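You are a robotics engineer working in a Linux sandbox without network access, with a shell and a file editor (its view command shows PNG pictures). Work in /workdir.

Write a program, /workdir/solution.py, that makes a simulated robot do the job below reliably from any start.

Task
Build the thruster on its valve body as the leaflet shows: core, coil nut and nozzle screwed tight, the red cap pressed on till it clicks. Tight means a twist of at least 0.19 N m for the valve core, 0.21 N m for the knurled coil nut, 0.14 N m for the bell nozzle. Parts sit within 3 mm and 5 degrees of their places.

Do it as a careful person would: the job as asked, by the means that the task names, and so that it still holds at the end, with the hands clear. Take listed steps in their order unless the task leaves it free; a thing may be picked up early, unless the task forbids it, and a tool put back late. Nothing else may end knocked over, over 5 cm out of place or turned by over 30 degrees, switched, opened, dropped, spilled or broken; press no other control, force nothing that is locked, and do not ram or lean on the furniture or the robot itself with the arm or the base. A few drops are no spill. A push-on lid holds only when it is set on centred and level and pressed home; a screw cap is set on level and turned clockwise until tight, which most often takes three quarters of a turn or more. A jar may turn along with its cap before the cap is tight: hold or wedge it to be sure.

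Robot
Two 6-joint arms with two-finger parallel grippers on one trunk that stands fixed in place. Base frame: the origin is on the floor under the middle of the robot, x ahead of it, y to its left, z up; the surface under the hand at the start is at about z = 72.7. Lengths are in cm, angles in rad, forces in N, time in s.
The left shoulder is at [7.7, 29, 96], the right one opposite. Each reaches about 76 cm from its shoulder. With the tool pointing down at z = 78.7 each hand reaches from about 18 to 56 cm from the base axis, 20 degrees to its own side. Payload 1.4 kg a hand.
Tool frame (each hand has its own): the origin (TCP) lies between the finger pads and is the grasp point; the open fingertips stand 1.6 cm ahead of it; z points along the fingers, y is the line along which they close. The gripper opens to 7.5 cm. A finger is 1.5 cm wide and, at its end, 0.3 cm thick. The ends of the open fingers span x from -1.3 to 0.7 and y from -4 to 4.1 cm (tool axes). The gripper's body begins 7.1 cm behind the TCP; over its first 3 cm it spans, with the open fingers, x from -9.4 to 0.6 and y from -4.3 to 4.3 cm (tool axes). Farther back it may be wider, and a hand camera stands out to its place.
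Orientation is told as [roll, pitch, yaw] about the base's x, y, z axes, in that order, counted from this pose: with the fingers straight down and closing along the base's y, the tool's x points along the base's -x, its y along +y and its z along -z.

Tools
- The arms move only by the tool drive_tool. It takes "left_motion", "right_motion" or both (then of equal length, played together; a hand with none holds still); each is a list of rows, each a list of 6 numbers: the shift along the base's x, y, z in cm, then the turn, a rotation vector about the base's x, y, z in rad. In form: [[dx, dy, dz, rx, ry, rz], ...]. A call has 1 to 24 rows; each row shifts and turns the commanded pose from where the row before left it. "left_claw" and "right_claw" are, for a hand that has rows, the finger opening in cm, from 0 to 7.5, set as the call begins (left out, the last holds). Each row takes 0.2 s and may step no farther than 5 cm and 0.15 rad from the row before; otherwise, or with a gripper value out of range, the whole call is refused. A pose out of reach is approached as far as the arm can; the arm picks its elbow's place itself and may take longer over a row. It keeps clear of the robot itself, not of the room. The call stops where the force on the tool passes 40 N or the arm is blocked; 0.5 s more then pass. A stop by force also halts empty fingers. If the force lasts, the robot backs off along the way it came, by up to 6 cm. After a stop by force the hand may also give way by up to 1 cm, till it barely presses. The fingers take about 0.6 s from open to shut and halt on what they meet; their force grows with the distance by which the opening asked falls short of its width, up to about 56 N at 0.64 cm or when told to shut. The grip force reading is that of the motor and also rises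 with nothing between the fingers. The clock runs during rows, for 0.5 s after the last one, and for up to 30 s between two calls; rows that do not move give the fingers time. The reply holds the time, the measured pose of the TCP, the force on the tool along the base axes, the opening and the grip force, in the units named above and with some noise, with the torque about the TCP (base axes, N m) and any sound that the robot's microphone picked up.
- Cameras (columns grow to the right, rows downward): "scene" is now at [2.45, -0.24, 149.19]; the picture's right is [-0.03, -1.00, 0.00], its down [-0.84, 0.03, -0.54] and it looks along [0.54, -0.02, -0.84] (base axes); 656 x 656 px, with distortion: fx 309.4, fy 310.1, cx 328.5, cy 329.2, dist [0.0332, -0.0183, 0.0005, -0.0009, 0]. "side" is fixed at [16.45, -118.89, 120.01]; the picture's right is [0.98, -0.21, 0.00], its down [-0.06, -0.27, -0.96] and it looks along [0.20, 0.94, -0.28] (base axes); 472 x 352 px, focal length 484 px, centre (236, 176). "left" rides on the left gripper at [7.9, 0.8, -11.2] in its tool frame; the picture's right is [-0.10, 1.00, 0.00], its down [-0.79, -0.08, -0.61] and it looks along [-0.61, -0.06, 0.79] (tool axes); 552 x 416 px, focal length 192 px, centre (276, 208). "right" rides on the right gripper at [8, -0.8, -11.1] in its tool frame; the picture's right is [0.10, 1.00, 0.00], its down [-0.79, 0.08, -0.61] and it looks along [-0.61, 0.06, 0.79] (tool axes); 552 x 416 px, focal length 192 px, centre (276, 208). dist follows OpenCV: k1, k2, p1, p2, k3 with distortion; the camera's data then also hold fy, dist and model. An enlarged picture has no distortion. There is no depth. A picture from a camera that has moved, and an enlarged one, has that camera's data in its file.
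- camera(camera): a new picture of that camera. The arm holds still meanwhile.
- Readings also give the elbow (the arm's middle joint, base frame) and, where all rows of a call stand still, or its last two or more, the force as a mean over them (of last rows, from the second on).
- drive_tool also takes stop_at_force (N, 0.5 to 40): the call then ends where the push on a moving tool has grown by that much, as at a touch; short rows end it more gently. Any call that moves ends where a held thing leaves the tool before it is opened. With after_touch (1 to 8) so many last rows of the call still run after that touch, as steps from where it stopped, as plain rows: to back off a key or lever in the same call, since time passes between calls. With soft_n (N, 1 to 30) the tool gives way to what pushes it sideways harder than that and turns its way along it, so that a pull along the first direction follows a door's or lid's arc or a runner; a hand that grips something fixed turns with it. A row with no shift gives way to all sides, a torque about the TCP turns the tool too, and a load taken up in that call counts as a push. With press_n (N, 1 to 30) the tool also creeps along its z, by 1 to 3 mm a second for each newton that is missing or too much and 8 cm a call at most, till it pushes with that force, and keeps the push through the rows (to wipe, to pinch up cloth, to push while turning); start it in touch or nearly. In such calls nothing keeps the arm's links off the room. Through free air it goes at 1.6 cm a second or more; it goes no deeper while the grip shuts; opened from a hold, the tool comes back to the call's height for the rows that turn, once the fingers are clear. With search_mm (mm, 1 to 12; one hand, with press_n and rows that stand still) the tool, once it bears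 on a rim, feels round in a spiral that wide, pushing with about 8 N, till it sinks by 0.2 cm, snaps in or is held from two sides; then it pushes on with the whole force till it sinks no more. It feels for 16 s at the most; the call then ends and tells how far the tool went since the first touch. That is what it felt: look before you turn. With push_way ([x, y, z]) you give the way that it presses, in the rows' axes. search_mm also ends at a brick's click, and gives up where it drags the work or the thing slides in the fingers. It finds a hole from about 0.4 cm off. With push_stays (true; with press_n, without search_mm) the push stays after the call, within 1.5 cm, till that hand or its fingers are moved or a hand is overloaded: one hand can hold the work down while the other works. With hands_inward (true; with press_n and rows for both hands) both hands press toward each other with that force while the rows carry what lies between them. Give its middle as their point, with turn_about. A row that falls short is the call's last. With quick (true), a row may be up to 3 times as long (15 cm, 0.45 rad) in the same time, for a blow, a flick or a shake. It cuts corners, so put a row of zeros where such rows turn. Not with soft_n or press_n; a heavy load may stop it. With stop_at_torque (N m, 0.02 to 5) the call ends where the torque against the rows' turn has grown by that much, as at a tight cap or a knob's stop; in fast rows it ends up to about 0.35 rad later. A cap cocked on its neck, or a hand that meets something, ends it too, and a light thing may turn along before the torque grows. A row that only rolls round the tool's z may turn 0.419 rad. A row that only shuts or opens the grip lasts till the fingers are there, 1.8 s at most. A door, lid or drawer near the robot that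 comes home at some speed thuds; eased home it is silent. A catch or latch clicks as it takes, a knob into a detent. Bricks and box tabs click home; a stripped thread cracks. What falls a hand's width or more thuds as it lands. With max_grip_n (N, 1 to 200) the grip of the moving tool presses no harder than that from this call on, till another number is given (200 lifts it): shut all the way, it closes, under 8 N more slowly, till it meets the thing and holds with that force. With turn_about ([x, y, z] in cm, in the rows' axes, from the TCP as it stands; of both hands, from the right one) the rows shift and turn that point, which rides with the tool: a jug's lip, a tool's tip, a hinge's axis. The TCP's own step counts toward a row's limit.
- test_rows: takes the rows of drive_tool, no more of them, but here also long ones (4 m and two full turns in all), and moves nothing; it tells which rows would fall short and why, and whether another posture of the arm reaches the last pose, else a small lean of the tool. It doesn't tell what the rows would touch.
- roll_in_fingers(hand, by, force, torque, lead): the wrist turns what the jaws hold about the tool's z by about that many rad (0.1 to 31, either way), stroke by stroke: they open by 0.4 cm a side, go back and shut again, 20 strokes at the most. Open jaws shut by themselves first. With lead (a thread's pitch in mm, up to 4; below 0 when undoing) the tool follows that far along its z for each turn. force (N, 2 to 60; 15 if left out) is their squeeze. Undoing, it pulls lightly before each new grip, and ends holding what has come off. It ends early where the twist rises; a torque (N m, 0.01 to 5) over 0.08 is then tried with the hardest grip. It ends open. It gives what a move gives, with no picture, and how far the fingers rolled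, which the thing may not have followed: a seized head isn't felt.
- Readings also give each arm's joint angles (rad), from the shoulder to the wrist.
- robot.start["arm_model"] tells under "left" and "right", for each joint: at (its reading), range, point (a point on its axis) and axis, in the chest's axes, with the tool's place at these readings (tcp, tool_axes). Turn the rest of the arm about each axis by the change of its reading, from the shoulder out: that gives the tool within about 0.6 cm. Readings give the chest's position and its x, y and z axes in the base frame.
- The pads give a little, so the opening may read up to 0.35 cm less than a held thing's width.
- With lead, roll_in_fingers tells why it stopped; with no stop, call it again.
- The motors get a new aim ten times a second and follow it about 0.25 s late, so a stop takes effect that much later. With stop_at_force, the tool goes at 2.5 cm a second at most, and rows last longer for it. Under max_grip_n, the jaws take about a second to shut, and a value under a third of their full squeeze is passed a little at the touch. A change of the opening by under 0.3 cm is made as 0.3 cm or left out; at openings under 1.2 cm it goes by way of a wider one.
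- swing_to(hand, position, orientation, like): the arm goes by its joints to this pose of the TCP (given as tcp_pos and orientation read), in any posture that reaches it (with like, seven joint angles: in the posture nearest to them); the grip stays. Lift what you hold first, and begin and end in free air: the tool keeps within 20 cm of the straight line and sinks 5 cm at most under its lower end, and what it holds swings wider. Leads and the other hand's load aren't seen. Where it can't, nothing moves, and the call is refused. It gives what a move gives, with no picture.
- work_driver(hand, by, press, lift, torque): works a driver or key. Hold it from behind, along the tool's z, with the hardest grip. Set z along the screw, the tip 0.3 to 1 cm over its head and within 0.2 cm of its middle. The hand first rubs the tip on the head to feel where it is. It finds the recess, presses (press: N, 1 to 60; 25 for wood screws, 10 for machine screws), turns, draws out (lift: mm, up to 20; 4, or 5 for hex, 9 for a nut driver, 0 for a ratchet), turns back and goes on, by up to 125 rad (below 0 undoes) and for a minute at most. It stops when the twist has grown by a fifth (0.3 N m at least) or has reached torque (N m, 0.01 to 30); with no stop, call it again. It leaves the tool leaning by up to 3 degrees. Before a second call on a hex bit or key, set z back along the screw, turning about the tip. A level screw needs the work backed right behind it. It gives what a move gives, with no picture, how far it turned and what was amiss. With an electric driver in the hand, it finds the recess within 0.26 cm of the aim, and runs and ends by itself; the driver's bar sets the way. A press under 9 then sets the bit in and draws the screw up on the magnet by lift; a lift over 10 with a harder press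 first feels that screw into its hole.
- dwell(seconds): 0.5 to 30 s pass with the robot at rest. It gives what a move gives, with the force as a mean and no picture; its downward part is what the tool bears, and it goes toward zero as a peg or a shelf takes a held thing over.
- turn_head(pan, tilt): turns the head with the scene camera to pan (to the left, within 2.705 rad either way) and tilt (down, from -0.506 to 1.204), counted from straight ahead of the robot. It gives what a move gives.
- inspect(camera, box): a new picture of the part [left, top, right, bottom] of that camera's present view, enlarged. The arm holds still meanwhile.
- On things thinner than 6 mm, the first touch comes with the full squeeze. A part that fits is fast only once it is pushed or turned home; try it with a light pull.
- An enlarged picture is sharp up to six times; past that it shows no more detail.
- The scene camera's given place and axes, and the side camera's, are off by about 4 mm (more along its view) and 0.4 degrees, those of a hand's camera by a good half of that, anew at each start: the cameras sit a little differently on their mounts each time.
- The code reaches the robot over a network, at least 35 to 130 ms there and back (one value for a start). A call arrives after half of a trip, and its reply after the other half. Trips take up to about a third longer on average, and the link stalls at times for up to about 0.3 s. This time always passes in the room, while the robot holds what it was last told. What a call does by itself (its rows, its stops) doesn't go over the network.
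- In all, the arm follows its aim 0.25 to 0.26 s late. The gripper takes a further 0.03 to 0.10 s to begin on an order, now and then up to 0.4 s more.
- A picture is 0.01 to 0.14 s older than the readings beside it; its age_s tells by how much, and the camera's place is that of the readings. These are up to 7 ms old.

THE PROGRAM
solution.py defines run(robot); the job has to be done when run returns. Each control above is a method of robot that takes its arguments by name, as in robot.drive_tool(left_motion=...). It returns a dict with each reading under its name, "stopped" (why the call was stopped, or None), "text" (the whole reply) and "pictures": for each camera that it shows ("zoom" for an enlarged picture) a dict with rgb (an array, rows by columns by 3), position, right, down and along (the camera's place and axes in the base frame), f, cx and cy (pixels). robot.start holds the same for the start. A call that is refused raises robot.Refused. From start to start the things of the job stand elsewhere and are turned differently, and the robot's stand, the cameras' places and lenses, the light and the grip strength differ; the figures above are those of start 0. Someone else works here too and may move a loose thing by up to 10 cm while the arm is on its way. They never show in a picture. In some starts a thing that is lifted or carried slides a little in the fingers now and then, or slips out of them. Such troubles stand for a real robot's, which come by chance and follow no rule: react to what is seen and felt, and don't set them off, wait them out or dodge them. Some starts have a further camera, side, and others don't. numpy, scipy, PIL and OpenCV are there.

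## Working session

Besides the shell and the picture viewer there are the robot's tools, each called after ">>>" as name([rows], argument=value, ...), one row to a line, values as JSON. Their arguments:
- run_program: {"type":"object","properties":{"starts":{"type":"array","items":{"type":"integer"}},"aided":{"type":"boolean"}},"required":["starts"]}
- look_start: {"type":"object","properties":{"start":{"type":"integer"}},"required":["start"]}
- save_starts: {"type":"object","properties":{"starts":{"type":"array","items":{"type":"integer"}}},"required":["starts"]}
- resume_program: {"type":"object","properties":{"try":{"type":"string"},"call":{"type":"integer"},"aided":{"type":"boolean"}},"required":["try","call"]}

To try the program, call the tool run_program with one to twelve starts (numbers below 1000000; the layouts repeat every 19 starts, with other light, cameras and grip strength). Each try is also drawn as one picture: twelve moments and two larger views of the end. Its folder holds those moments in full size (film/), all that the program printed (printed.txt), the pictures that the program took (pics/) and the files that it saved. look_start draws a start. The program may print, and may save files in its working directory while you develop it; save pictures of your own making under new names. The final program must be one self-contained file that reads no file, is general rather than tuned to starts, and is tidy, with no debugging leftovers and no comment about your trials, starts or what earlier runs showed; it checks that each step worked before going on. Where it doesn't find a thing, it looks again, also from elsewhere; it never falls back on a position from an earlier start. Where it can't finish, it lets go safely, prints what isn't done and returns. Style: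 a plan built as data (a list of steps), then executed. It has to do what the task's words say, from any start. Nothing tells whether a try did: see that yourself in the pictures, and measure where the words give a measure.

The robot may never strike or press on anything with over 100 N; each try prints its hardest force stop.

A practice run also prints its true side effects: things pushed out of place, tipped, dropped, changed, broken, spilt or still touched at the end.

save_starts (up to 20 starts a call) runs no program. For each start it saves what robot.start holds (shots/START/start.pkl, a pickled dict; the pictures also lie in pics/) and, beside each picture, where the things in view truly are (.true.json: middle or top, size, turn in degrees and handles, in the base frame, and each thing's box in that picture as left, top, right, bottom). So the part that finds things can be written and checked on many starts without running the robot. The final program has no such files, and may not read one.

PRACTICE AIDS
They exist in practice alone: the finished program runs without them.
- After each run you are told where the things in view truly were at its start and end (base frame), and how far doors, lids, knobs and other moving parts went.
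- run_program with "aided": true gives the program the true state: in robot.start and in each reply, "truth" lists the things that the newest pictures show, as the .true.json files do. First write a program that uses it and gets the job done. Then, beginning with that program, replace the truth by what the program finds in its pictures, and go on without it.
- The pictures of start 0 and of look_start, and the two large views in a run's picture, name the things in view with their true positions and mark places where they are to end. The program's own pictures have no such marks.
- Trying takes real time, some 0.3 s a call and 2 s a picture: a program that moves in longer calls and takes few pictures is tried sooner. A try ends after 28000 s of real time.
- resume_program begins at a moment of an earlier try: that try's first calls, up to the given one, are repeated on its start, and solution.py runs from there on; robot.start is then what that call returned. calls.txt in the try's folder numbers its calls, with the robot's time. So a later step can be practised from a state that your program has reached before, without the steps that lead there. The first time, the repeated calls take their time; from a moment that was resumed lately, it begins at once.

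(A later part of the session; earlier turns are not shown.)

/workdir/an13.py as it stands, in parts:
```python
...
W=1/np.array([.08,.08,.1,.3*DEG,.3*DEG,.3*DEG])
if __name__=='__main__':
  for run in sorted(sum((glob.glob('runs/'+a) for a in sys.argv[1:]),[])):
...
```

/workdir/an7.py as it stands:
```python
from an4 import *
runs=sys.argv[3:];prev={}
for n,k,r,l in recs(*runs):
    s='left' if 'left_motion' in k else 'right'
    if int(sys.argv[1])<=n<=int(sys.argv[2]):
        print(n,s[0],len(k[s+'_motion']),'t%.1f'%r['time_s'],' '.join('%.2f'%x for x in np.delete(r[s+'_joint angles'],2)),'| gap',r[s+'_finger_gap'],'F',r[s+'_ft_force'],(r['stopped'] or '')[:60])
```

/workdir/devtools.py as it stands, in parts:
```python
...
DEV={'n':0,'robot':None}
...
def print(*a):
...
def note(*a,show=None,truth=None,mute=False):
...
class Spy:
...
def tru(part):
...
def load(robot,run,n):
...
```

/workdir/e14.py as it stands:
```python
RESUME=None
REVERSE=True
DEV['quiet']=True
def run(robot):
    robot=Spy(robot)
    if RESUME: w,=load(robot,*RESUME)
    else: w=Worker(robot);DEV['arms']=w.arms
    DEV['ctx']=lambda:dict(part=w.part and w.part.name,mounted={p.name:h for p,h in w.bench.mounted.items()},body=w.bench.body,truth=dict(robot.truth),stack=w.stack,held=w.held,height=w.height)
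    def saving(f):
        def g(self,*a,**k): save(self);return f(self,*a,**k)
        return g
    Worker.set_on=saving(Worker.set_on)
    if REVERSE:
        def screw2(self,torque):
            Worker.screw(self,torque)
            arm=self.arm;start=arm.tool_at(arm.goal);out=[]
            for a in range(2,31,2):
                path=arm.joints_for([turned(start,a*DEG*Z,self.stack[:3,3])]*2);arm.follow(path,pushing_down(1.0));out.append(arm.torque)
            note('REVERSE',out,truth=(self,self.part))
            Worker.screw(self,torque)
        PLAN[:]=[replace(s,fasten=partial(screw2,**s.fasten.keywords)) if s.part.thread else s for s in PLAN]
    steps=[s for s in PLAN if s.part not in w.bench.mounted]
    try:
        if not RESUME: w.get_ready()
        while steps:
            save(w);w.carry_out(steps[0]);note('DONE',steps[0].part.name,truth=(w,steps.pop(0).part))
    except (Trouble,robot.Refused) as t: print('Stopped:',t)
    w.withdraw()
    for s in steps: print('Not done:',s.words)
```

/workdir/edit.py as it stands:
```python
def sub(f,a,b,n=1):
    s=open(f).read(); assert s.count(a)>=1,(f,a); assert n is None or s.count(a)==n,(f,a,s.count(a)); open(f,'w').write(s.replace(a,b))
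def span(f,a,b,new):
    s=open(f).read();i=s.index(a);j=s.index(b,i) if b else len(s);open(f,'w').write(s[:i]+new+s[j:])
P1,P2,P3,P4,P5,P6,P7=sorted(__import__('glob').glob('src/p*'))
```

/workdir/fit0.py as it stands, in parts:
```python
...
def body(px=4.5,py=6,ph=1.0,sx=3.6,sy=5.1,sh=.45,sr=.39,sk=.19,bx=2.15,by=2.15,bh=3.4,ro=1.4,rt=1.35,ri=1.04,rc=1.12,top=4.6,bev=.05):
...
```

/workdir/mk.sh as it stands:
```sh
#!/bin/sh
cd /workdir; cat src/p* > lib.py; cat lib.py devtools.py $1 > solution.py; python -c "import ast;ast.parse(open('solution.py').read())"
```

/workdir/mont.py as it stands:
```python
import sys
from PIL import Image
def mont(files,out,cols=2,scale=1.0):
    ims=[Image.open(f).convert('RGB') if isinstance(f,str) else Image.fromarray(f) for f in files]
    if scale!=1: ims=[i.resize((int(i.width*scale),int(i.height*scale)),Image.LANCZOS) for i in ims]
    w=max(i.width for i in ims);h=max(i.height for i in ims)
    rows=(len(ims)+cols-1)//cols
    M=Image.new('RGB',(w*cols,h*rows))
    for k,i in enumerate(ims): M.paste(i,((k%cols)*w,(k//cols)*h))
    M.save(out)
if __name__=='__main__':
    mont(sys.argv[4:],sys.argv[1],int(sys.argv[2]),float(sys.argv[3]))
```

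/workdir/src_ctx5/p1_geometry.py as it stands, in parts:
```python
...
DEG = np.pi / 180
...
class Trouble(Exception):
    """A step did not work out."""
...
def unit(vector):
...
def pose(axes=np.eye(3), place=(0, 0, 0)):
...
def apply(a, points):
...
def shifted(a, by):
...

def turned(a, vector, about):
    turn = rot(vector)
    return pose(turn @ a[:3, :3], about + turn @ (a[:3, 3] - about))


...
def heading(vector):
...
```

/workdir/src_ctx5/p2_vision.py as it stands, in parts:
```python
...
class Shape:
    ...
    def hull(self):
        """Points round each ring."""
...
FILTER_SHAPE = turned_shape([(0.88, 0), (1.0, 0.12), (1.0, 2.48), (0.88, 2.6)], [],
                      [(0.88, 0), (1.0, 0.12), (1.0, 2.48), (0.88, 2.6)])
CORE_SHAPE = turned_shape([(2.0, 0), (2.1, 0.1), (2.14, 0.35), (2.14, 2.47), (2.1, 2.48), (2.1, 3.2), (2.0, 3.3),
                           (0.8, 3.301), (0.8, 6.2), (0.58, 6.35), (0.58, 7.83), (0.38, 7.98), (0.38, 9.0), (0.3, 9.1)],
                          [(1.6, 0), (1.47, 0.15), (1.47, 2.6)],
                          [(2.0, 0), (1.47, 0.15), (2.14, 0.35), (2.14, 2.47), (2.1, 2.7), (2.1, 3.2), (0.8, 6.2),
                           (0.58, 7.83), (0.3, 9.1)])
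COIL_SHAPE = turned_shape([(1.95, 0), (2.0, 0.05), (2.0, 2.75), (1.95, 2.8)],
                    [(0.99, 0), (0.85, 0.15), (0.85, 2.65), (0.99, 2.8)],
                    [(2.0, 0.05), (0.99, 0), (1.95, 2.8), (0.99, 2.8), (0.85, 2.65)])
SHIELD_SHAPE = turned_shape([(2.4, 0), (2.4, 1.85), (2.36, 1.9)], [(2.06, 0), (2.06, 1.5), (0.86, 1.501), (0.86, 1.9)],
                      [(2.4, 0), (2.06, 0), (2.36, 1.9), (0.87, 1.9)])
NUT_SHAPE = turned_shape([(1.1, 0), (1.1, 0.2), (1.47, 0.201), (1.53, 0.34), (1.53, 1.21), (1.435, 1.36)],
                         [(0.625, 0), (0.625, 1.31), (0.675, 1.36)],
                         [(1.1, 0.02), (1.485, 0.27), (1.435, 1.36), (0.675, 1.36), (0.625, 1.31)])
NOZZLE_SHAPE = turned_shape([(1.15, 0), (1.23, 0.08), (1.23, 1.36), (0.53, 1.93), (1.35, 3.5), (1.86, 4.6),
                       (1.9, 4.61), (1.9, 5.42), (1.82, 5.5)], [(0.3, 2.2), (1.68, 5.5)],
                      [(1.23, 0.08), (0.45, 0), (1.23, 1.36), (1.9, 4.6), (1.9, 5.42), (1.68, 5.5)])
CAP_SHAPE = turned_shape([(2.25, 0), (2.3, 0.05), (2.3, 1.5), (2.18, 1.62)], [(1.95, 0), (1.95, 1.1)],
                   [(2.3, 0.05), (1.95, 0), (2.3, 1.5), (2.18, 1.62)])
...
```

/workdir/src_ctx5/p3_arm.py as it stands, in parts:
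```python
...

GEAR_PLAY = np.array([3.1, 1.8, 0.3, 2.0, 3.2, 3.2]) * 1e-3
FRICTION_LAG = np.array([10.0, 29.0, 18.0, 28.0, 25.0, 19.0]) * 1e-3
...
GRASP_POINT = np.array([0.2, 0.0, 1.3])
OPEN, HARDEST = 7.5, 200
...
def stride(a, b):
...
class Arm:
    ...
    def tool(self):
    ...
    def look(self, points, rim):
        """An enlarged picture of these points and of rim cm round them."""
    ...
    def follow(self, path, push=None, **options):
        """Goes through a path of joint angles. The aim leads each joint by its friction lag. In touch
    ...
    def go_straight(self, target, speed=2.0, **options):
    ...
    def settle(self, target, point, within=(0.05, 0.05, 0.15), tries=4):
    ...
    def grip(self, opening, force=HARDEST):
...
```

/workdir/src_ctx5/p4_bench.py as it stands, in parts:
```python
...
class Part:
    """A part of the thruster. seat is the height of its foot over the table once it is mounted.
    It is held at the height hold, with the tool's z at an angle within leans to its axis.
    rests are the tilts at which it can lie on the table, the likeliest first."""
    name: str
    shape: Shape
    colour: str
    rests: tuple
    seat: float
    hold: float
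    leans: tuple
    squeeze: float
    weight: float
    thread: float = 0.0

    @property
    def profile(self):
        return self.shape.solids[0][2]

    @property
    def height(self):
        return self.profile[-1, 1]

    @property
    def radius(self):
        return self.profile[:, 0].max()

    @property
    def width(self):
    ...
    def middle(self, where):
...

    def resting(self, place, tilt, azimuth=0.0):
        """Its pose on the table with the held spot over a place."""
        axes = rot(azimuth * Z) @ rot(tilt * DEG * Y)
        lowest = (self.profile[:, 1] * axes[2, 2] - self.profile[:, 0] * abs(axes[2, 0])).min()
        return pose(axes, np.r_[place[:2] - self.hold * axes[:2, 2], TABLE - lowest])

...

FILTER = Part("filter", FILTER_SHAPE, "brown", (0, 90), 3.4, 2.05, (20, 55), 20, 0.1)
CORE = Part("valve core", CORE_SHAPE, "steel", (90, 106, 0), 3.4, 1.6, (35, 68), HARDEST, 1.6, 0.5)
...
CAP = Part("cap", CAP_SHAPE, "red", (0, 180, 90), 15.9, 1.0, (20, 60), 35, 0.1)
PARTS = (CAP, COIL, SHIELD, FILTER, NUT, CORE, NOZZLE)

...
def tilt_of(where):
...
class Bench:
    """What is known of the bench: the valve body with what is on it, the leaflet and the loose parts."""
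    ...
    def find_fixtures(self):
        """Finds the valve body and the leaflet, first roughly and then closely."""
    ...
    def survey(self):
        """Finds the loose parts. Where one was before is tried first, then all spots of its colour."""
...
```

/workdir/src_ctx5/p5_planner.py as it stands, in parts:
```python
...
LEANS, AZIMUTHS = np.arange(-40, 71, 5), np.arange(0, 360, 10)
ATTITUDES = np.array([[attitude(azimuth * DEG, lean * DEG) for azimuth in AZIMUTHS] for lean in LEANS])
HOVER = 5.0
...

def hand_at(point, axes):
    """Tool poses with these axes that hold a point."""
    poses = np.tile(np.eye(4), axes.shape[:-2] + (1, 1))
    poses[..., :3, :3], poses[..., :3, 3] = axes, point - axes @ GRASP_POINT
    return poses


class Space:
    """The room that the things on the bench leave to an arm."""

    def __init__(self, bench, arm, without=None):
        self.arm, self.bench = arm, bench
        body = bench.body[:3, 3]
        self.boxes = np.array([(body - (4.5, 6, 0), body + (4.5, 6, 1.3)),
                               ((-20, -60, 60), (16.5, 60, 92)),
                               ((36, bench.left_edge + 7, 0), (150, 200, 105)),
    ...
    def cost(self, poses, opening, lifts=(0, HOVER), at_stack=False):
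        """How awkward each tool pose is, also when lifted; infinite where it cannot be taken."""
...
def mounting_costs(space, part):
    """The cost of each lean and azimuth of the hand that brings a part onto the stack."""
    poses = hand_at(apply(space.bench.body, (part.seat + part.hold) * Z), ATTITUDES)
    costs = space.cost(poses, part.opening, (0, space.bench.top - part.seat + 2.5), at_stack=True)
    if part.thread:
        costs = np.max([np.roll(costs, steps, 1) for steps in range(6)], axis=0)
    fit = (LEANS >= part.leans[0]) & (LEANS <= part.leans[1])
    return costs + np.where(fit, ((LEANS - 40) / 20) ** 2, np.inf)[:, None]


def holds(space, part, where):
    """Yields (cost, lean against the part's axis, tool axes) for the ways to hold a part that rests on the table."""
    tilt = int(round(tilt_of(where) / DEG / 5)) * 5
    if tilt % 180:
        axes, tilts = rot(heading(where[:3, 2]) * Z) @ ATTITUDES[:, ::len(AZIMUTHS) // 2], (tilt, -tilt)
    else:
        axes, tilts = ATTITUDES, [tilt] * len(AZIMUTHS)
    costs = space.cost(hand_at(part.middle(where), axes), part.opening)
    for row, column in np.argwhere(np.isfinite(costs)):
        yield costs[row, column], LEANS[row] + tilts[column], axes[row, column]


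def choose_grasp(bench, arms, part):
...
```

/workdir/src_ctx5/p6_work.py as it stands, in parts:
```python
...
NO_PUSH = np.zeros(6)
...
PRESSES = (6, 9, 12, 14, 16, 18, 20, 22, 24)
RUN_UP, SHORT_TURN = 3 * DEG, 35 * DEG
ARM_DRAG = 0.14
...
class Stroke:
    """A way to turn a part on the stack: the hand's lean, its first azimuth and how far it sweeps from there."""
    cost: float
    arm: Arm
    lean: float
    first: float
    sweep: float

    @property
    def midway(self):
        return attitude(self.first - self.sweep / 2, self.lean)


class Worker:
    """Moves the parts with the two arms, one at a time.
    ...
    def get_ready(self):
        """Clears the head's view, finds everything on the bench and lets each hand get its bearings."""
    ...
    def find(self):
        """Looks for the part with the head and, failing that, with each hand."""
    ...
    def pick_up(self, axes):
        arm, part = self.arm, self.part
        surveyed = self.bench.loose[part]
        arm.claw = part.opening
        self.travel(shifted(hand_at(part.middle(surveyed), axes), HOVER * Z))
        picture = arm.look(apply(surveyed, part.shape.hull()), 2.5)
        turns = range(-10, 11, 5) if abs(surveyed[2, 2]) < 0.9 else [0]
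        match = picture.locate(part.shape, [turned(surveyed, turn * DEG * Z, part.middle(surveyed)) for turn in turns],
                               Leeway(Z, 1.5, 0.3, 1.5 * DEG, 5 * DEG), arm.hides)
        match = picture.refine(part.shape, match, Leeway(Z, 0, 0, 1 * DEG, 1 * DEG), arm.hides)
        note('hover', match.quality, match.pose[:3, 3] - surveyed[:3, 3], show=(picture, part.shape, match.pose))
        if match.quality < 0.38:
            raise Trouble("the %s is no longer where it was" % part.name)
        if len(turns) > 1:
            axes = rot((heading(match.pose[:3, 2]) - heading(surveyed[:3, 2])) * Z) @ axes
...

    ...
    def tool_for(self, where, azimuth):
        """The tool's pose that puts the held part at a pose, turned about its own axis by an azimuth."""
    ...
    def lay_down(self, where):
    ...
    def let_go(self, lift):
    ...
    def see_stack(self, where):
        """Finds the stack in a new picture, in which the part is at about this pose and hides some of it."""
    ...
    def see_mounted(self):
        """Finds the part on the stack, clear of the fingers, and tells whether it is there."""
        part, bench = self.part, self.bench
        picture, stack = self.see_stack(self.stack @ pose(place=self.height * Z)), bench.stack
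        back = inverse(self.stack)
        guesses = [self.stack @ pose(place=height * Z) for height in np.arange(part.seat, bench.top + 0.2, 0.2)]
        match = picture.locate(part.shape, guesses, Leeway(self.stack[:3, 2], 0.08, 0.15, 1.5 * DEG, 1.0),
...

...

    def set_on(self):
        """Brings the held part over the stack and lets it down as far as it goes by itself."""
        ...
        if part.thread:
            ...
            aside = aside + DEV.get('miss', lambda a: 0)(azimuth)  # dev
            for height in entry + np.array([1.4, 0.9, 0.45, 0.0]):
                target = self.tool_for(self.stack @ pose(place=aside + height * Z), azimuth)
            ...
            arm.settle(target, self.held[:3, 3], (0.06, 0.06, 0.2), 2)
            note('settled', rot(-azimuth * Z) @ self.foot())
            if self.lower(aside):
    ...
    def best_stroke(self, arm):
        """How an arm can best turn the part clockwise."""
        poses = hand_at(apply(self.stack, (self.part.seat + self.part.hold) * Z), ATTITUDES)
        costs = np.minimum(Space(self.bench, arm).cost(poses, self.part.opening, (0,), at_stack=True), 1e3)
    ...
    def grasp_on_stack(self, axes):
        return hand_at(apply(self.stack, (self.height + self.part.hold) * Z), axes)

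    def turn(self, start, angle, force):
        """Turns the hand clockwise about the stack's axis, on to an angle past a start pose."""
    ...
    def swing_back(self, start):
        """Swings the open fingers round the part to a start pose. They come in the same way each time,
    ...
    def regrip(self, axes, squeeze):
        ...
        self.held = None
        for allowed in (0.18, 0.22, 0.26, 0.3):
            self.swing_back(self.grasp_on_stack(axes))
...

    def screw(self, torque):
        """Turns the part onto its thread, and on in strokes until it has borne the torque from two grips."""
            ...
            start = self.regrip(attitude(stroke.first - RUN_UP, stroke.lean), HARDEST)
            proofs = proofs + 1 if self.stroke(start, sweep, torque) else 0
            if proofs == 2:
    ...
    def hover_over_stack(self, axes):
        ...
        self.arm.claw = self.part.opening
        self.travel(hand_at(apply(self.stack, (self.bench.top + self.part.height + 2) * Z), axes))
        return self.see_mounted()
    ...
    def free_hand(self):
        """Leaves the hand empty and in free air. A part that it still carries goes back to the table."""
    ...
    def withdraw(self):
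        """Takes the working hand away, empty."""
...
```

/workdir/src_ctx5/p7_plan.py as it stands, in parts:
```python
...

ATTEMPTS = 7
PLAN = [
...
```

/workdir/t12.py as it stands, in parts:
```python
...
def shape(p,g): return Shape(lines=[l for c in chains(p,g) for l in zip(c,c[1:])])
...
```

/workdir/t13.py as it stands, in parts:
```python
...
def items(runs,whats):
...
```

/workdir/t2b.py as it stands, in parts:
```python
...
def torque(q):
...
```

```bash
cd /workdir; export OMP_NUM_THREADS=1 OPENBLAS_NUM_THREADS=1; cat > /tmp/ed.py <<'E'
from edit import *
sub(P3,"GEAR_PLAY = np.array([3.1, 1.8, 0.3, 2.0, 3.2, 3.2]) * 1e-3","GEAR_PLAY = np.array([1.3, 1.0, 0.7, 0.7, 2.3, 1.4]) * 1e-3")
span(P4,'    """A part of the thruster.','    @property\n    def profile','''    """A part of the thruster.

    rests are the tilts at which it can lie on the table, the likeliest first, and seat is the height of its foot
    over the table once it is mounted. The spot at the height hold on its axis is held at the point pad of the tool,
    whose z makes an angle within leans with that axis. The fingers may be too high or too low by slack.
    """
    name: str
    shape: Shape
    colour: str
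    rests: tuple
    seat: float
    hold: float
    squeeze: float
    weight: float = 0.1
    thread: float = 0.0
    leans: tuple = (20, 60)
    pad: tuple = tuple(GRASP_POINT)
    slack: float = 0.2

''')
sub(P4,'''    def resting(self''','''    def hand(self, where, axes):
        """Tool poses with these axes that hold it where it is."""
        poses = np.tile(np.eye(4), axes.shape[:-2] + (1, 1))
        poses[..., :3, :3], poses[..., :3, 3] = axes, self.middle(where) - axes @ self.pad
        return poses

    def resting(self''')
span(P4,'FILTER = Part(','PARTS = (','''FILTER = Part("filter", FILTER_SHAPE, "brown", (0, 90), seat=3.4, hold=2.05, squeeze=20, leans=(20, 55))
CORE = Part("valve core", CORE_SHAPE, "steel", (90, 106, 0), seat=3.4, hold=2.1, squeeze=HARDEST, weight=1.6,
            thread=0.5, leans=(35, 65), pad=(-0.3, 0, 0.9), slack=0.4)
COIL = Part("coil", COIL_SHAPE, "blue", (0, 90), seat=6.72, hold=1.4, squeeze=30, weight=0.5)
SHIELD = Part("shield", SHIELD_SHAPE, "yellow", (0, 180, 90), seat=7.97, hold=1.0, squeeze=20)
NUT = Part("coil nut", NUT_SHAPE, "black", (0, 90), seat=9.88, hold=0.85, squeeze=40, thread=1.0)
NOZZLE = Part("nozzle", NOZZLE_SHAPE, "steel", (80, 0, 180), seat=11.45, hold=5.0, squeeze=HARDEST, weight=0.4,
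              thread=0.3, leans=(30, 60), pad=(-0.25, 0, 0.4), slack=0.4)
CAP = Part("cap", CAP_SHAPE, "red", (0, 180, 90), seat=15.9, hold=1.0, squeeze=35)
''')
span(P5,'def hand_at(','class Space','')
sub(P5,"hand_at(apply(space.bench.body, (part.seat + part.hold) * Z), ATTITUDES)","part.hand(raised(space.bench.body, part.seat), ATTITUDES)")
sub(P5,"hand_at(part.middle(where), axes)","part.hand(where, axes)")
sub(P1,'''def turned(a''','''def raised(a, height):
    """A pose shifted along its own z."""
    return a @ pose(place=height * Z)


def turned(a''')
sub(P6,"shifted(hand_at(part.middle(surveyed), axes), HOVER * Z)","shifted(part.hand(surveyed, axes), HOVER * Z)")
sub(P6,"hand_at(part.middle(where), axes)","part.hand(where, axes)")
sub(P6,"hand_at(apply(self.stack, (self.part.seat + self.part.hold) * Z), ATTITUDES)","self.part.hand(raised(self.stack, self.part.seat), ATTITUDES)")
sub(P6,"hand_at(apply(self.stack, (self.height + self.part.hold) * Z), axes)","self.part.hand(raised(self.stack, self.height), axes)")
sub(P6,"hand_at(apply(self.stack, (self.bench.top + self.part.height + 2) * Z), axes)","self.part.hand(raised(self.stack, self.bench.top + self.part.height - self.part.hold + 3), axes)")
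sub(P6,"self.stack @ pose(place=self.height * Z)","raised(self.stack, self.height)",2)
sub(P6,"self.stack @ pose(place=height * Z) for","raised(self.stack, height) for")
sub(P6,"RUN_UP, SHORT_TURN = 3 * DEG, 35 * DEG","RUN_UP, SHORT_TURN = 3 * DEG, 21 * DEG")
span(P6,"            for height in entry + np.array([1.4","            note('settled'",'''            for gap in (1.4, 0.9, 0.45):
                self.aim_foot(aside + (entry + gap) * Z, azimuth, 1)
            self.see_stack(arm.tool @ self.held)
            self.aim_foot(aside + entry * Z, azimuth, 3)
''')
sub(P6,'''    def set_on(self):''','''    def aim_foot(self, point, azimuth, tries):
        """Takes the held part's foot a short way to a point, counted from the valve body, and sets it upright."""
        target = self.tool_for(self.stack @ pose(place=point), azimuth)
        self.arm.settle(target, self.held[:3, 3], (0.05, 0.05, 0.15), tries)

    def set_on(self):''')
span(P6,"        for allowed in (0.18","    def screw(",'''        for allowed in (1.0, 1.2, 1.4, 1.6):
            self.swing_back(self.grasp_on_stack(axes))
            self.see_mounted()
            if self.height > part.seat + part.thread + 0.35:
                raise Trouble("the %s is not down on its place" % part.name)
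            note('back', self.off_part(), mute=True)
            if np.abs(self.off_part() / (0.35, 0.35, part.slack)).max() < allowed:
                arm.grip(0.0, squeeze)
                if abs(arm.gap - part.width + 0.15) > 0.45:
                    break
                return self.grasp_on_stack(axes)
        raise Trouble("the fingers do not close round the " + part.name)

    def off_part(self):
        """How far the fingers' pads are from where they should hold the mounted part."""
        return apply(self.arm.tool, self.part.pad) - self.part.middle(raised(self.stack, self.height))

    def stroke(self, start, sweep, torque):
        """Turns the part on by a sweep, near its seat a short way at a time. Tells whether it bore the torque.
        The stroke is cut short if the fingers begin to roll off the part."""
        near = self.height < self.part.seat + 0.14
        for angle in np.linspace(0, sweep, 2 + near * int(sweep / SHORT_TURN - 0.3))[1:]:
            self.turn(start, angle, 1.0)
            note('stroke', self.height - self.part.seat, self.arm.gap, angle / DEG, self.arm.torque, self.off_part(), truth=(self, self.part), mute=self.arm.torque < 0.2)
            if self.arm.torque > torque + ARM_DRAG:
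                return True
            if np.linalg.norm(self.off_part()) > 0.75:
                break
        return False

''')
sub(P6,"proofs = proofs + 1 if self.stroke(start, sweep, torque) else 0","proofs += self.stroke(start, sweep, torque)")
sub(P7,"ATTEMPTS = 7","ATTEMPTS = 9")
sub('e14.py',"REVERSE=True","REVERSE=False")
E
python /tmp/ed.py 2>&1 || PYTHONPATH=. python /tmp/ed.py; grep -n "hand_at" src/*; cat > e15.py <<'E'
DEV['quiet']=True
def run(robot):
    robot=Spy(robot);w=Worker(robot);DEV['arms']=w.arms
    w.get_ready();w.part=part=CORE
    def lay(self,where,tip,gentle,down):
        arm=self.arm
        poses=np.array([self.tool_for(where,a*DEG) for a in (0,180)])
        target=poses[np.argmin([stride(arm.tool,t)[1] for t in poses])]
        axis=np.cross(where[:3,2],Z)
        target=turned(target,unit(axis)*tip*DEG,apply(where,0.3*Z)-2.14*Z)
        arm.go_straight(shifted(target,Z),1.5)
        arm.go_straight(shifted(target,-down*Z),1.0,push=NO_PUSH)
        arm.look(apply(where,part.shape.hull()),2);before=tru(part);z=(arm.tool@self.held)
        if gentle:
            arm.grip(0.0,3);arm.follow([arm.goal]*2,NO_PUSH);arm.grip(part.width+0.2,3)
        self.let_go(HOVER)
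        arm.look(apply(where,part.shape.hull()),3)
        print('SUM',tip,gentle,down,'est tilt %.0f z %.2f'%(tilt_of(z)/DEG,part.middle(z)[2]),before,'->',tru(part))
        self.bench.loose[part]=where
    try:
        w.find();g=choose_grasp(w.bench,w.arms,part);w.arm=g.arm
        w.pick_up(g.axes)
        if g.lay is not None: w.lay_down(g.lay)
        else: w.lay_down(w.source)
        for v in [(0,0,.1),(4,0,.1),(0,1,.1),(4,1,.1),(2,0,.4),(2,1,.4)]*2:
            w.find();where=w.bench.loose[part]
            c,l,axes,w.arm=min(((c+abs(l-(85 if v[0]%4==0 else 120))/20,l,a,arm) for arm in w.arms for c,l,a in holds(Space(w.bench,arm,part),part,where)),key=lambda t:t[0])
            try:
                w.pick_up(axes)
                lay(w,part.resting(part.middle(where),90,heading(where[:3,2])),*v)
            except Trouble as t: print('Trouble',t);w.free_hand()
    except (Trouble,robot.Refused) as t: print('Stopped:',t)
    w.withdraw()
E
./mk.sh e15.py
```

```text
(no output)
```

>>> run_program(starts=[32,29,30,34], aided=true)

```text
start 32: the program ran to its end; ended at 396 s after 276 calls; force stops 0; side effects: none; picture: runs/032_start32/film.png
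truly, at the start (base frame, cm): sintered gas filter middle [52.1, -11.7, 74.0], turned 147.0 degrees; solenoid coil middle [46.2, 15.2, 74.1], turned 133.0 degrees; coil shield middle [34.5, 8.3, 73.6], turned -98.0 degrees; valve core middle [64.5, -13.8, 74.8], turned 36.0 degrees; knurled coil nut middle [45.4, -18.4, 73.4], turned 69.0 degrees; bell nozzle middle [40.2, -2.1, 74.3], turned 148.0 degrees; nozzle dust cap middle [45.4, 25.5, 73.5], turned 62.0 degrees
truly, at the end (base frame, cm): sintered gas filter middle [52.1, -11.7, 74.0], turned 147.0 degrees; solenoid coil middle [46.2, 15.2, 74.1], turned 133.0 degrees; coil shield middle [34.5, 8.3, 73.6], turned -98.0 degrees; valve core middle [39.1, -36.5, 74.3], turned 126.0 degrees; knurled coil nut middle [45.4, -18.4, 73.4], turned 69.0 degrees; bell nozzle middle [40.2, -2.1, 74.3], turned 148.0 degrees; nozzle dust cap middle [45.4, 25.5, 73.5], turned 62.0 degrees; mirror segment middle [39.0, -62.0, 73.5], turned -96.0 degrees; mirror segment middle [39.0, -71.0, 73.5], turned -70.0 degrees; mirror segment middle [47.5, -62.0, 73.5], turned -76.0 degrees; mirror segment middle [47.5, -71.0, 73.5], turned -87.0 degrees
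SUM 0 0 0.1 est tilt 90 z 74.88 [39.3, -29.5, 75.1] y-26.0 t90 -> [39.8, -30.5, 74.3] y90.0 t106
SUM 4 0 0.1 est tilt 86 z 74.87 [40.0, -30.3, 75.3] y169.0 t86 -> [39.2, -31.0, 74.3] y51.0 t106
SUM 0 1 0.1 est tilt 90 z 74.89 [39.6, -31.0, 75.1] y-31.0 t90 -> [39.4, -30.8, 74.8] y-32.0 t90
SUM 4 1 0.1 est tilt 86 z 74.78 [39.5, -30.7, 75.2] y-97.0 t85 -> [38.9, -31.1, 74.3] y20.0 t106
SUM 2 0 0.4 est tilt 88 z 74.60 [39.2, -31.2, 74.9] y-43.0 t88 -> [38.7, -31.6, 74.3] y7.0 t106
SUM 2 1 0.4 est tilt 88 z 74.61 [38.9, -31.4, 74.9] y-41.0 t88 -> [38.7, -32.0, 74.3] y21.0 t106
SUM 0 0 0.1 est tilt 90 z 74.94 [38.9, -31.9, 75.1] y-33.0 t90 -> [39.5, -32.2, 74.8] y145.0 t90
SUM 4 0 0.1 est tilt 86 z 74.81 [39.5, -31.9, 75.2] y-178.0 t86 -> [40.7, -34.0, 74.3] y126.0 t106
SUM 0 1 0.1 est tilt 90 z 74.77 [40.8, -34.0, 75.0] y129.0 t90 -> [40.2, -34.6, 74.3] y126.0 t106
SUM 4 1 0.1 est tilt 86 z 74.78 [40.2, -34.5, 75.2] y130.0 t85 -> [39.6, -35.2, 74.3] y126.0 t106
SUM 2 0 0.4 est tilt 88 z 74.69 [39.6, -35.3, 75.0] y130.0 t87 -> [39.1, -35.8, 74.3] y126.0 t106
SUM 2 1 0.4 est tilt 88 z 74.67 [39.5, -36.0, 74.9] y129.0 t88 -> [39.1, -36.5, 74.3] y126.0 t106

start 29: the program ran to its end; ended at 75 s after 43 calls; force stops 0; side effects: none; picture: runs/032_start29/film.png
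truly, at the start (base frame, cm): sintered gas filter middle [38.0, 4.0, 74.0], turned 154.0 degrees; solenoid coil middle [36.7, 36.3, 74.1], turned -178.0 degrees; coil shield middle [25.9, -3.9, 73.6], turned 89.0 degrees; valve core middle [42.4, 14.5, 74.8], turned -156.0 degrees; knurled coil nut middle [53.7, -1.8, 73.4], turned 13.0 degrees; bell nozzle middle [51.5, 25.1, 74.3], turned 48.0 degrees; nozzle dust cap middle [44.1, 33.3, 73.5], turned 92.0 degrees
truly, at the end (base frame, cm): sintered gas filter middle [40.5, 5.4, 74.0], turned -148.0 degrees; solenoid coil middle [36.7, 36.3, 74.1], turned -178.0 degrees; coil shield middle [25.9, -3.9, 73.6], turned 89.0 degrees; valve core middle [38.0, 4.9, 74.3], turned -141.0 degrees; knurled coil nut middle [53.7, -1.8, 73.4], turned 13.0 degrees; bell nozzle middle [51.5, 25.1, 74.3], turned 48.0 degrees; nozzle dust cap middle [44.1, 33.3, 73.5], turned 92.0 degrees; mirror segment middle [39.0, -52.0, 73.5], turned -96.0 degrees; mirror segment middle [39.0, -61.0, 73.5], turned -70.0 degrees; mirror segment middle [47.5, -52.0, 73.5], turned -76.0 degrees; mirror segment middle [47.5, -61.0, 73.5], turned -87.0 degrees
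Stopped: the valve core is not in the hand

start 30: the program ran to its end; ended at 365 s after 280 calls; force stops 0; side effects: none; picture: runs/032_start30/film.png
truly, at the start (base frame, cm): sintered gas filter middle [54.0, -8.1, 74.0], turned 78.0 degrees; solenoid coil middle [39.7, 18.9, 74.1], turned -36.0 degrees; coil shield middle [50.0, -35.2, 73.6], turned -91.0 degrees; valve core middle [43.1, -15.1, 74.8], turned 177.0 degrees; knurled coil nut middle [43.2, 9.1, 73.4], turned -16.0 degrees; bell nozzle middle [41.6, 40.7, 74.3], turned 78.0 degrees; nozzle dust cap middle [50.8, 19.6, 73.5], turned -4.0 degrees; leaflet middle [71.5, 12.8, 86.0], turned -95.0 degrees
truly, at the end (base frame, cm): sintered gas filter middle [54.0, -8.1, 74.0], turned 78.0 degrees; solenoid coil middle [39.7, 18.9, 74.1], turned -36.0 degrees; coil shield middle [50.0, -35.2, 73.6], turned -91.0 degrees; valve core middle [38.3, -32.3, 74.8], turned -26.0 degrees; knurled coil nut middle [43.2, 9.1, 73.4], turned -16.0 degrees; bell nozzle middle [41.6, 40.7, 74.3], turned 78.0 degrees; nozzle dust cap middle [50.8, 19.6, 73.5], turned -4.0 degrees; mirror segment middle [39.0, -57.0, 73.5], turned -96.0 degrees; mirror segment middle [39.0, -66.0, 73.5], turned -70.0 degrees; mirror segment middle [47.5, -57.0, 73.5], turned -76.0 degrees; mirror segment middle [47.5, -66.0, 73.5], turned -87.0 degrees
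SUM 0 0 0.1 est tilt 90 z 74.54 [32.5, -29.2, 74.9] y55.0 t90 -> [32.6, -30.0, 74.3] y-87.0 t106
SUM 4 0 0.1 est tilt 86 z 74.87 [33.1, -29.8, 75.5] y74.0 t86 -> [33.3, -30.4, 74.8] y-2.0 t90
SUM 0 1 0.1 est tilt 90 z 74.70 [33.7, -30.1, 75.2] y-2.0 t90 -> [33.7, -30.0, 74.8] y-1.0 t90
SUM 4 1 0.1 est tilt 85 z 74.94 [34.1, -29.7, 75.6] y19.0 t86 -> [34.0, -30.7, 74.3] y-55.0 t106
SUM 2 0 0.4 est tilt 88 z 74.69 [34.2, -30.5, 75.0] y12.0 t87 -> [34.1, -31.3, 74.3] y-61.0 t106
SUM 2 1 0.4 est tilt 88 z 74.63 [34.5, -31.0, 75.0] y9.0 t87 -> [34.6, -31.1, 74.8] y-3.0 t90
SUM 0 0 0.1 est tilt 90 z 74.65 [34.8, -30.8, 75.1] y-4.0 t90 -> [34.8, -30.8, 74.8] y-3.0 t90
SUM 4 0 0.1 est tilt 86 z 74.84 [35.1, -30.4, 75.5] y16.0 t86 -> [35.3, -30.9, 74.8] y-4.0 t90
SUM 0 1 0.1 est tilt 90 z 74.90 [36.0, -30.7, 75.4] y-4.0 t90 -> [35.8, -30.6, 74.8] y-4.0 t90
SUM 4 1 0.1 est tilt 86 z 74.87 [36.4, -30.3, 75.5] y7.0 t86 -> [35.9, -31.3, 74.3] y-60.0 t106
SUM 2 0 0.4 est tilt 88 z 74.55 [36.1, -31.1, 75.0] y8.0 t88 -> [37.7, -32.3, 74.3] y-27.0 t106
SUM 2 1 0.4 est tilt 88 z 74.56 [38.6, -32.3, 75.1] y-27.0 t88 -> [38.3, -32.3, 74.8] y-26.0 t90

start 34: the program ran to its end; ended at 394 s after 260 calls; force stops 0; side effects: none; picture: runs/032_start34/film.png
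truly, at the start (base frame, cm): sintered gas filter middle [48.1, 40.5, 74.0], turned 130.0 degrees; solenoid coil middle [56.5, 27.6, 74.1], turned -108.0 degrees; coil shield middle [45.2, -3.7, 73.6], turned -88.0 degrees; valve core middle [41.5, 10.6, 74.3], turned 24.0 degrees; knurled coil nut middle [50.6, 18.8, 73.4], turned 138.0 degrees; bell nozzle middle [32.7, -0.7, 74.3], turned 77.0 degrees; nozzle dust cap middle [52.6, 47.9, 73.5], turned -83.0 degrees
truly, at the end (base frame, cm): sintered gas filter middle [48.1, 40.5, 74.0], turned 130.0 degrees; solenoid coil middle [56.5, 27.6, 74.1], turned -108.0 degrees; coil shield middle [45.2, -3.7, 73.6], turned -88.0 degrees; valve core middle [45.0, 24.9, 74.8], turned 20.0 degrees; knurled coil nut middle [50.6, 18.8, 73.4], turned 138.0 degrees; bell nozzle middle [32.7, -0.7, 74.3], turned 77.0 degrees; nozzle dust cap middle [52.6, 47.9, 73.5], turned -83.0 degrees; mirror segment middle [44.0, -52.0, 73.5], turned -96.0 degrees; mirror segment middle [44.0, -61.0, 73.5], turned -70.0 degrees; mirror segment middle [52.5, -52.0, 73.5], turned -76.0 degrees; mirror segment middle [52.5, -61.0, 73.5], turned -87.0 degrees
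Trouble the valve core is not in the hand
SUM 4 0 0.1 est tilt 86 z 74.85 [41.3, 20.0, 75.2] y34.0 t86 -> [40.8, 20.7, 74.3] y21.0 t106
SUM 0 1 0.1 est tilt 90 z 74.67 [40.9, 21.0, 74.8] y32.0 t90 -> [40.9, 21.6, 74.3] y19.0 t106
SUM 4 1 0.1 est tilt 86 z 74.84 [41.2, 21.8, 75.2] y32.0 t86 -> [40.9, 22.2, 74.3] y19.0 t106
SUM 2 0 0.4 est tilt 88 z 74.69 [41.3, 22.3, 74.9] y30.0 t88 -> [39.6, 22.4, 74.3] y20.0 t106
Trouble the fingers do not get round the valve core
SUM 0 0 0.1 est tilt 90 z 74.77 [40.3, 22.7, 75.0] y16.0 t90 -> [43.6, 23.6, 74.8] y16.0 t90
SUM 4 0 0.1 est tilt 86 z 74.76 [44.0, 23.4, 75.2] y28.0 t87 -> [43.8, 24.3, 74.3] y-35.0 t106
SUM 0 1 0.1 est tilt 90 z 74.77 [44.3, 24.2, 75.0] y14.0 t91 -> [44.2, 24.2, 74.8] y17.0 t90
SUM 4 1 0.1 est tilt 86 z 74.89 [44.5, 24.0, 75.3] y34.0 t87 -> [44.8, 24.8, 74.3] y-102.0 t106
SUM 2 0 0.4 est tilt 88 z 74.57 [45.2, 24.6, 74.9] y-163.0 t89 -> [44.5, 25.1, 74.3] y-51.0 t106
SUM 2 1 0.4 est tilt 88 z 74.67 [45.0, 24.9, 74.8] y26.0 t89 -> [45.0, 24.9, 74.8] y20.0 t90
```

```bash
cd /workdir; export OMP_NUM_THREADS=1 OPENBLAS_NUM_THREADS=1; tail -12 runs/032_start29/log.txt | cut -c1-140; python an7.py 34 43 032_start29; grep -B8 -A3 Trouble runs/032_start34/log.txt | cut -c1-140; cat t9.py
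```

```text
26@44 fingers right 0.91 [-0.01 -0.00 0.02] <13>
27@44 calib right 0.68 [0.07 0.25 0.16 0.10 0.36 0.15] <14>
29@48 fingers right 0.80 [0.01 -0.00 0.03] <15>
30@48 calib right 0.55 [0.15 -0.19 -0.07 -0.00 1.23 -0.48] <16>
32@52 fingers right 0.80 [-0.01 -0.00 0.01] <17>
33@52 calib right 0.62 [-0.02 0.04 -0.17 0.19 -0.01 0.05] <18>
36@58 survey [0.79 0.72 0.81 0.82 0.89 0.48 0.58]
38@66 hover 0.53 [-0.08 -0.09 -0.11] <19>
  40@68 down [-0.02 0.02 -0.07]
  40@68 at part [0.02 -0.02 0.07]
   STOP 42 stopped in row 4 (left hand): the held thing left the tool; the commanded pose is now the measured one
Stopped: the valve core is not in the hand
34 r 21 t57.7 -0.93 -0.09 1.78 1.16 1.58 -0.07 | gap 7.51 F [1.0, -2.2, 1.3] 
37 l 16 t65.7 0.32 0.67 1.63 0.70 1.62 0.72 | gap 6.1 F [-2.8, 0.2, 0.6] 
39 l 4 t67.4 0.33 0.74 1.68 0.58 1.63 0.69 | gap 6.1 F [-0.1, 0.1, 0.0] 
40 l 2 t68.4 0.33 0.77 1.67 0.56 1.63 0.71 | gap 6.1 F [-2.9, 0.9, 0.9] 
41 l 1 t69.9 0.33 0.77 1.67 0.56 1.63 0.71 | gap 4.16 F [-2.8, 1.5, 1.6] 
42 l 4 t71.5 0.32 0.69 1.62 0.68 1.63 0.71 | gap 0.76 F [-1.0, -0.2, -1.2] stopped in row 4 (left hand): the held thing left the tool; 
43 l 15 t75.1 -0.90 -0.08 1.80 1.21 1.51 -0.03 | gap 0.0 F [1.8, 0.8, 0.9] 
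  40@71 down [0.06 -0.10 0.04]
  40@71 at part [-0.06 0.10 -0.04]
43@74 hold 4.11 [0.49 0.49 0.51] [-0.24 0.00 0.94] 0.47 <20>
51@89 survey [0.78 0.79 0.83 0.81 0.91 0.54 0.55]
53@96 hover 0.72 [-0.60 -0.07 -0.11] <21>
  55@98 down [-0.14 0.11 -0.04]
  56@100 at part [-0.05 -0.02 0.07]
   STOP 58 stopped in row 4 (left hand): the held thing left the tool; the commanded pose is now the measured one
Trouble the valve core is not in the hand
62@107 survey [0.78 0.79 0.83 0.81 0.91 0.55 0.55]
64@113 hover 0.66 [-0.22 -0.21 -0.12] <22>
  66@117 down [0.13 -0.03 -0.04]
--
  127@207 down [-0.01 0.02 -0.07]
  127@207 at part [0.01 -0.02 0.07]
130@209 hold 4.11 [0.67 0.49 0.67] [-0.33 0.01 0.77] 0.74 <29>
SUM 2 0 0.4 est tilt 88 z 74.69 [41.3, 22.3, 74.9] y30.0 t88 -> [39.6, 22.4, 74.3] y20.0 t106
140@223 survey [0.79 0.79 0.84 0.81 0.91 0.58 0.55]
142@232 off after travel [-0.86 0.54 0.19 -0.02 -0.00 -0.02]
144@233 hover 0.47 [-0.16 0.55 0.41] <30>
  146@236 down [0.40 0.53 0.84]
Trouble the fingers do not get round the valve core
152@246 survey [0.79 0.79 0.85 0.80 0.91 0.58 0.56]
154@253 hover 0.70 [-0.61 -0.04 -0.17] <31>
  156@256 down [-0.26 -0.27 -0.15]
from dv import *
import glob,json,lib
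lib.note=lambda *a,**k:None
np.set_printoptions(suppress=True,precision=2,linewidth=200)
start=pickle.load(open(sorted(glob.glob('shots/*/start.pkl'))[0],'rb'))
class R0: start=start
ORDER=[FILTER,CORE,COIL,SHIELD,NUT,NOZZLE,CAP]
for f in sorted(glob.glob('runs/*/survey.pkl')):
    if len(sys.argv)>1 and not any(f'start{a}/' in f for a in sys.argv[1:]): continue
    scene,shots,truth=pickle.load(open(f,'rb'));it=iter(shots)
    class R:
        start={'pictures':{'scene':scene}}
        def inspect(s,**k): return {'pictures':{'zoom':next(it)}}
    b=Bench(R());b.find_fixtures();b.survey()
    w=Worker(R0);w.bench=b;arms=w.arms
    s=f[9:16]+f' {b.body[:2,3].round()}'
    for w.arm in arms:
        s+=' v'+','.join('%.0f'%np.linalg.norm((v@w.arm.lens)[:3,3]-b.body[:3,3]-2*Z) for v in w.body_views())
    s+='\n   '
    t=time.time()
    for p in ORDER:
        try:
            for k in range(2):
                g=choose_grasp(b,arms,p)
                s+=f' |{p.name[-4:]} {g.arm.side[0]} {g.cost:.1f} {np.degrees(np.arctan2(-g.axes[2,0],-g.axes[2,2])):.0f}'
                if g.lay is None:break
                s+=f' via {g.lay[:2,3].round()} t{tilt_of(g.lay)/DEG:.0f}';b.loose[p]=g.lay
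            if p.thread:
                w.part=p;w.stack=b.body
                for w.arm in arms:
                    r=w.best_stroke()/DEG;s+=' %s%.0f/%.0f'%(w.arm.side[0].upper() if w.arm is g.arm else w.arm.side[0],r[0],r[1]-r[2])
        except Trouble as e: s+=f' |{p.name} FAIL'
        b.loose.pop(p,None);b.mounted[p]=p.seat
    print(s,f'{time.time()-t:.1f}s')
```

```bash
cd /workdir; export OMP_NUM_THREADS=1 OPENBLAS_NUM_THREADS=1; cat > t18.py <<'E'
from dv import *
import glob,json,lib
lib.note=lambda *a,**k:None
np.set_printoptions(suppress=True,precision=1,linewidth=250)
start=pickle.load(open(sorted(glob.glob('shots/*/start.pkl'))[0],'rb'))
class R0: start=start
def benches():
  import os
  for f in sorted(glob.glob('runs/*/survey.pkl')):
    scene,shots,truth=pickle.load(open(f,'rb'));it=iter(shots)
    class R:
        start={'pictures':{'scene':scene}}
        def inspect(s,**k): return {'pictures':{'zoom':next(it)}}
    b=Bench(R());c=f.replace('survey','bench')
    if os.path.exists(c): b.body,b.leaflet,b.left_edge,L=pickle.load(open(c,'rb'));b.loose={p:L[p.name] for p in PARTS if p.name in L}
    else: b.find_fixtures();b.survey();pickle.dump((b.body,b.leaflet,b.left_edge,{p.name:w for p,w in b.loose.items()}),open(c,'wb'))
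    w=Worker(R0);w.bench=b
    yield f[9:16],w
if __name__=='__main__':
  for name,w in benches():
    b=w.bench;b.loose.pop(FILTER);b.mounted[FILTER]=3.4;s=name+str(b.body[:2,3].round())
    for hold in (2.1,2.7):
      part=replace(CORE,hold=hold);s+=' || '
      for lean in (55,60,65,70):
        best=[]
        for arm in w.arms:
            sp=Space(b,arm,CORE);poses=part.hand(raised(b.body,3.9),ATTITUDES[list(LEANS).index(lean)])
            c=sp.cost(poses,part.opening,(0,3),at_stack=True);c6=np.max([np.roll(c,k) for k in range(3)],axis=0)
            best.append('%4.1f'%min(c6.min(),99))
        s+=f' {lean}:'+'/'.join(best)
    print(s)
E
python t18.py
```

```text
start19[57. -6.] ||  55: 0.2/ 0.1 60: 0.2/ 0.2 65: 0.6/ 0.6 70:99.0/99.0 ||  55: 0.2/ 0.1 60: 0.2/ 0.2 65: 0.3/ 0.3 70: 2.4/ 2.5
start20[51. -6.] ||  55: 0.1/ 0.1 60: 0.2/ 0.2 65: 0.6/ 0.6 70:99.0/99.0 ||  55: 0.1/ 0.1 60: 0.1/ 0.2 65: 0.3/ 0.4 70: 2.5/ 2.5
start21[48.  4.] ||  55: 0.1/ 0.1 60: 0.2/ 0.2 65: 0.7/ 0.6 70:99.0/99.0 ||  55: 0.1/ 0.1 60: 0.2/ 0.2 65: 0.4/ 0.3 70: 2.6/ 2.5
start22[58.  9.] ||  55: 0.1/ 0.3 60: 0.2/ 0.6 65: 0.6/ 1.0 70:99.0/99.0 ||  55: 0.1/ 0.3 60: 0.2/ 0.4 65: 0.3/ 0.7 70: 2.5/ 2.7
start23[57.  9.] ||  55: 0.1/ 0.2 60: 0.2/ 0.2 65: 0.6/ 0.6 70:99.0/99.0 ||  55: 0.1/ 0.2 60: 0.2/ 0.2 65: 0.3/ 0.3 70: 2.5/ 2.4
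start24[52.  4.] ||  55: 0.1/ 0.1 60: 0.2/ 0.2 65: 0.6/ 0.6 70:99.0/99.0 ||  55: 0.1/ 0.1 60: 0.2/ 0.1 65: 0.3/ 0.3 70: 2.5/ 2.5
start25[47. -6.] ||  55: 0.1/ 0.2 60: 0.2/ 0.3 65: 0.6/ 0.7 70:99.0/99.0 ||  55: 0.1/ 0.2 60: 0.2/ 0.2 65: 0.3/ 0.4 70: 2.5/ 2.6
start26[52.  4.] ||  55: 0.1/ 0.2 60: 0.2/ 0.2 65: 0.6/ 0.6 70:99.0/99.0 ||  55: 0.1/ 0.1 60: 0.2/ 0.2 65: 0.3/ 0.4 70: 2.5/ 2.5
start27[52.  8.] ||  55: 0.1/ 0.1 60: 0.2/ 0.2 65: 0.6/ 0.6 70:99.0/99.0 ||  55: 0.1/ 0.1 60: 0.2/ 0.1 65: 0.4/ 0.3 70: 2.5/ 2.5
start28[56.  9.] ||  55: 0.1/ 0.5 60: 0.2/ 0.6 65: 0.6/ 0.9 70:99.0/99.0 ||  55: 0.1/ 0.5 60: 0.2/ 0.4 65: 0.3/ 0.6 70: 2.5/ 2.6
```

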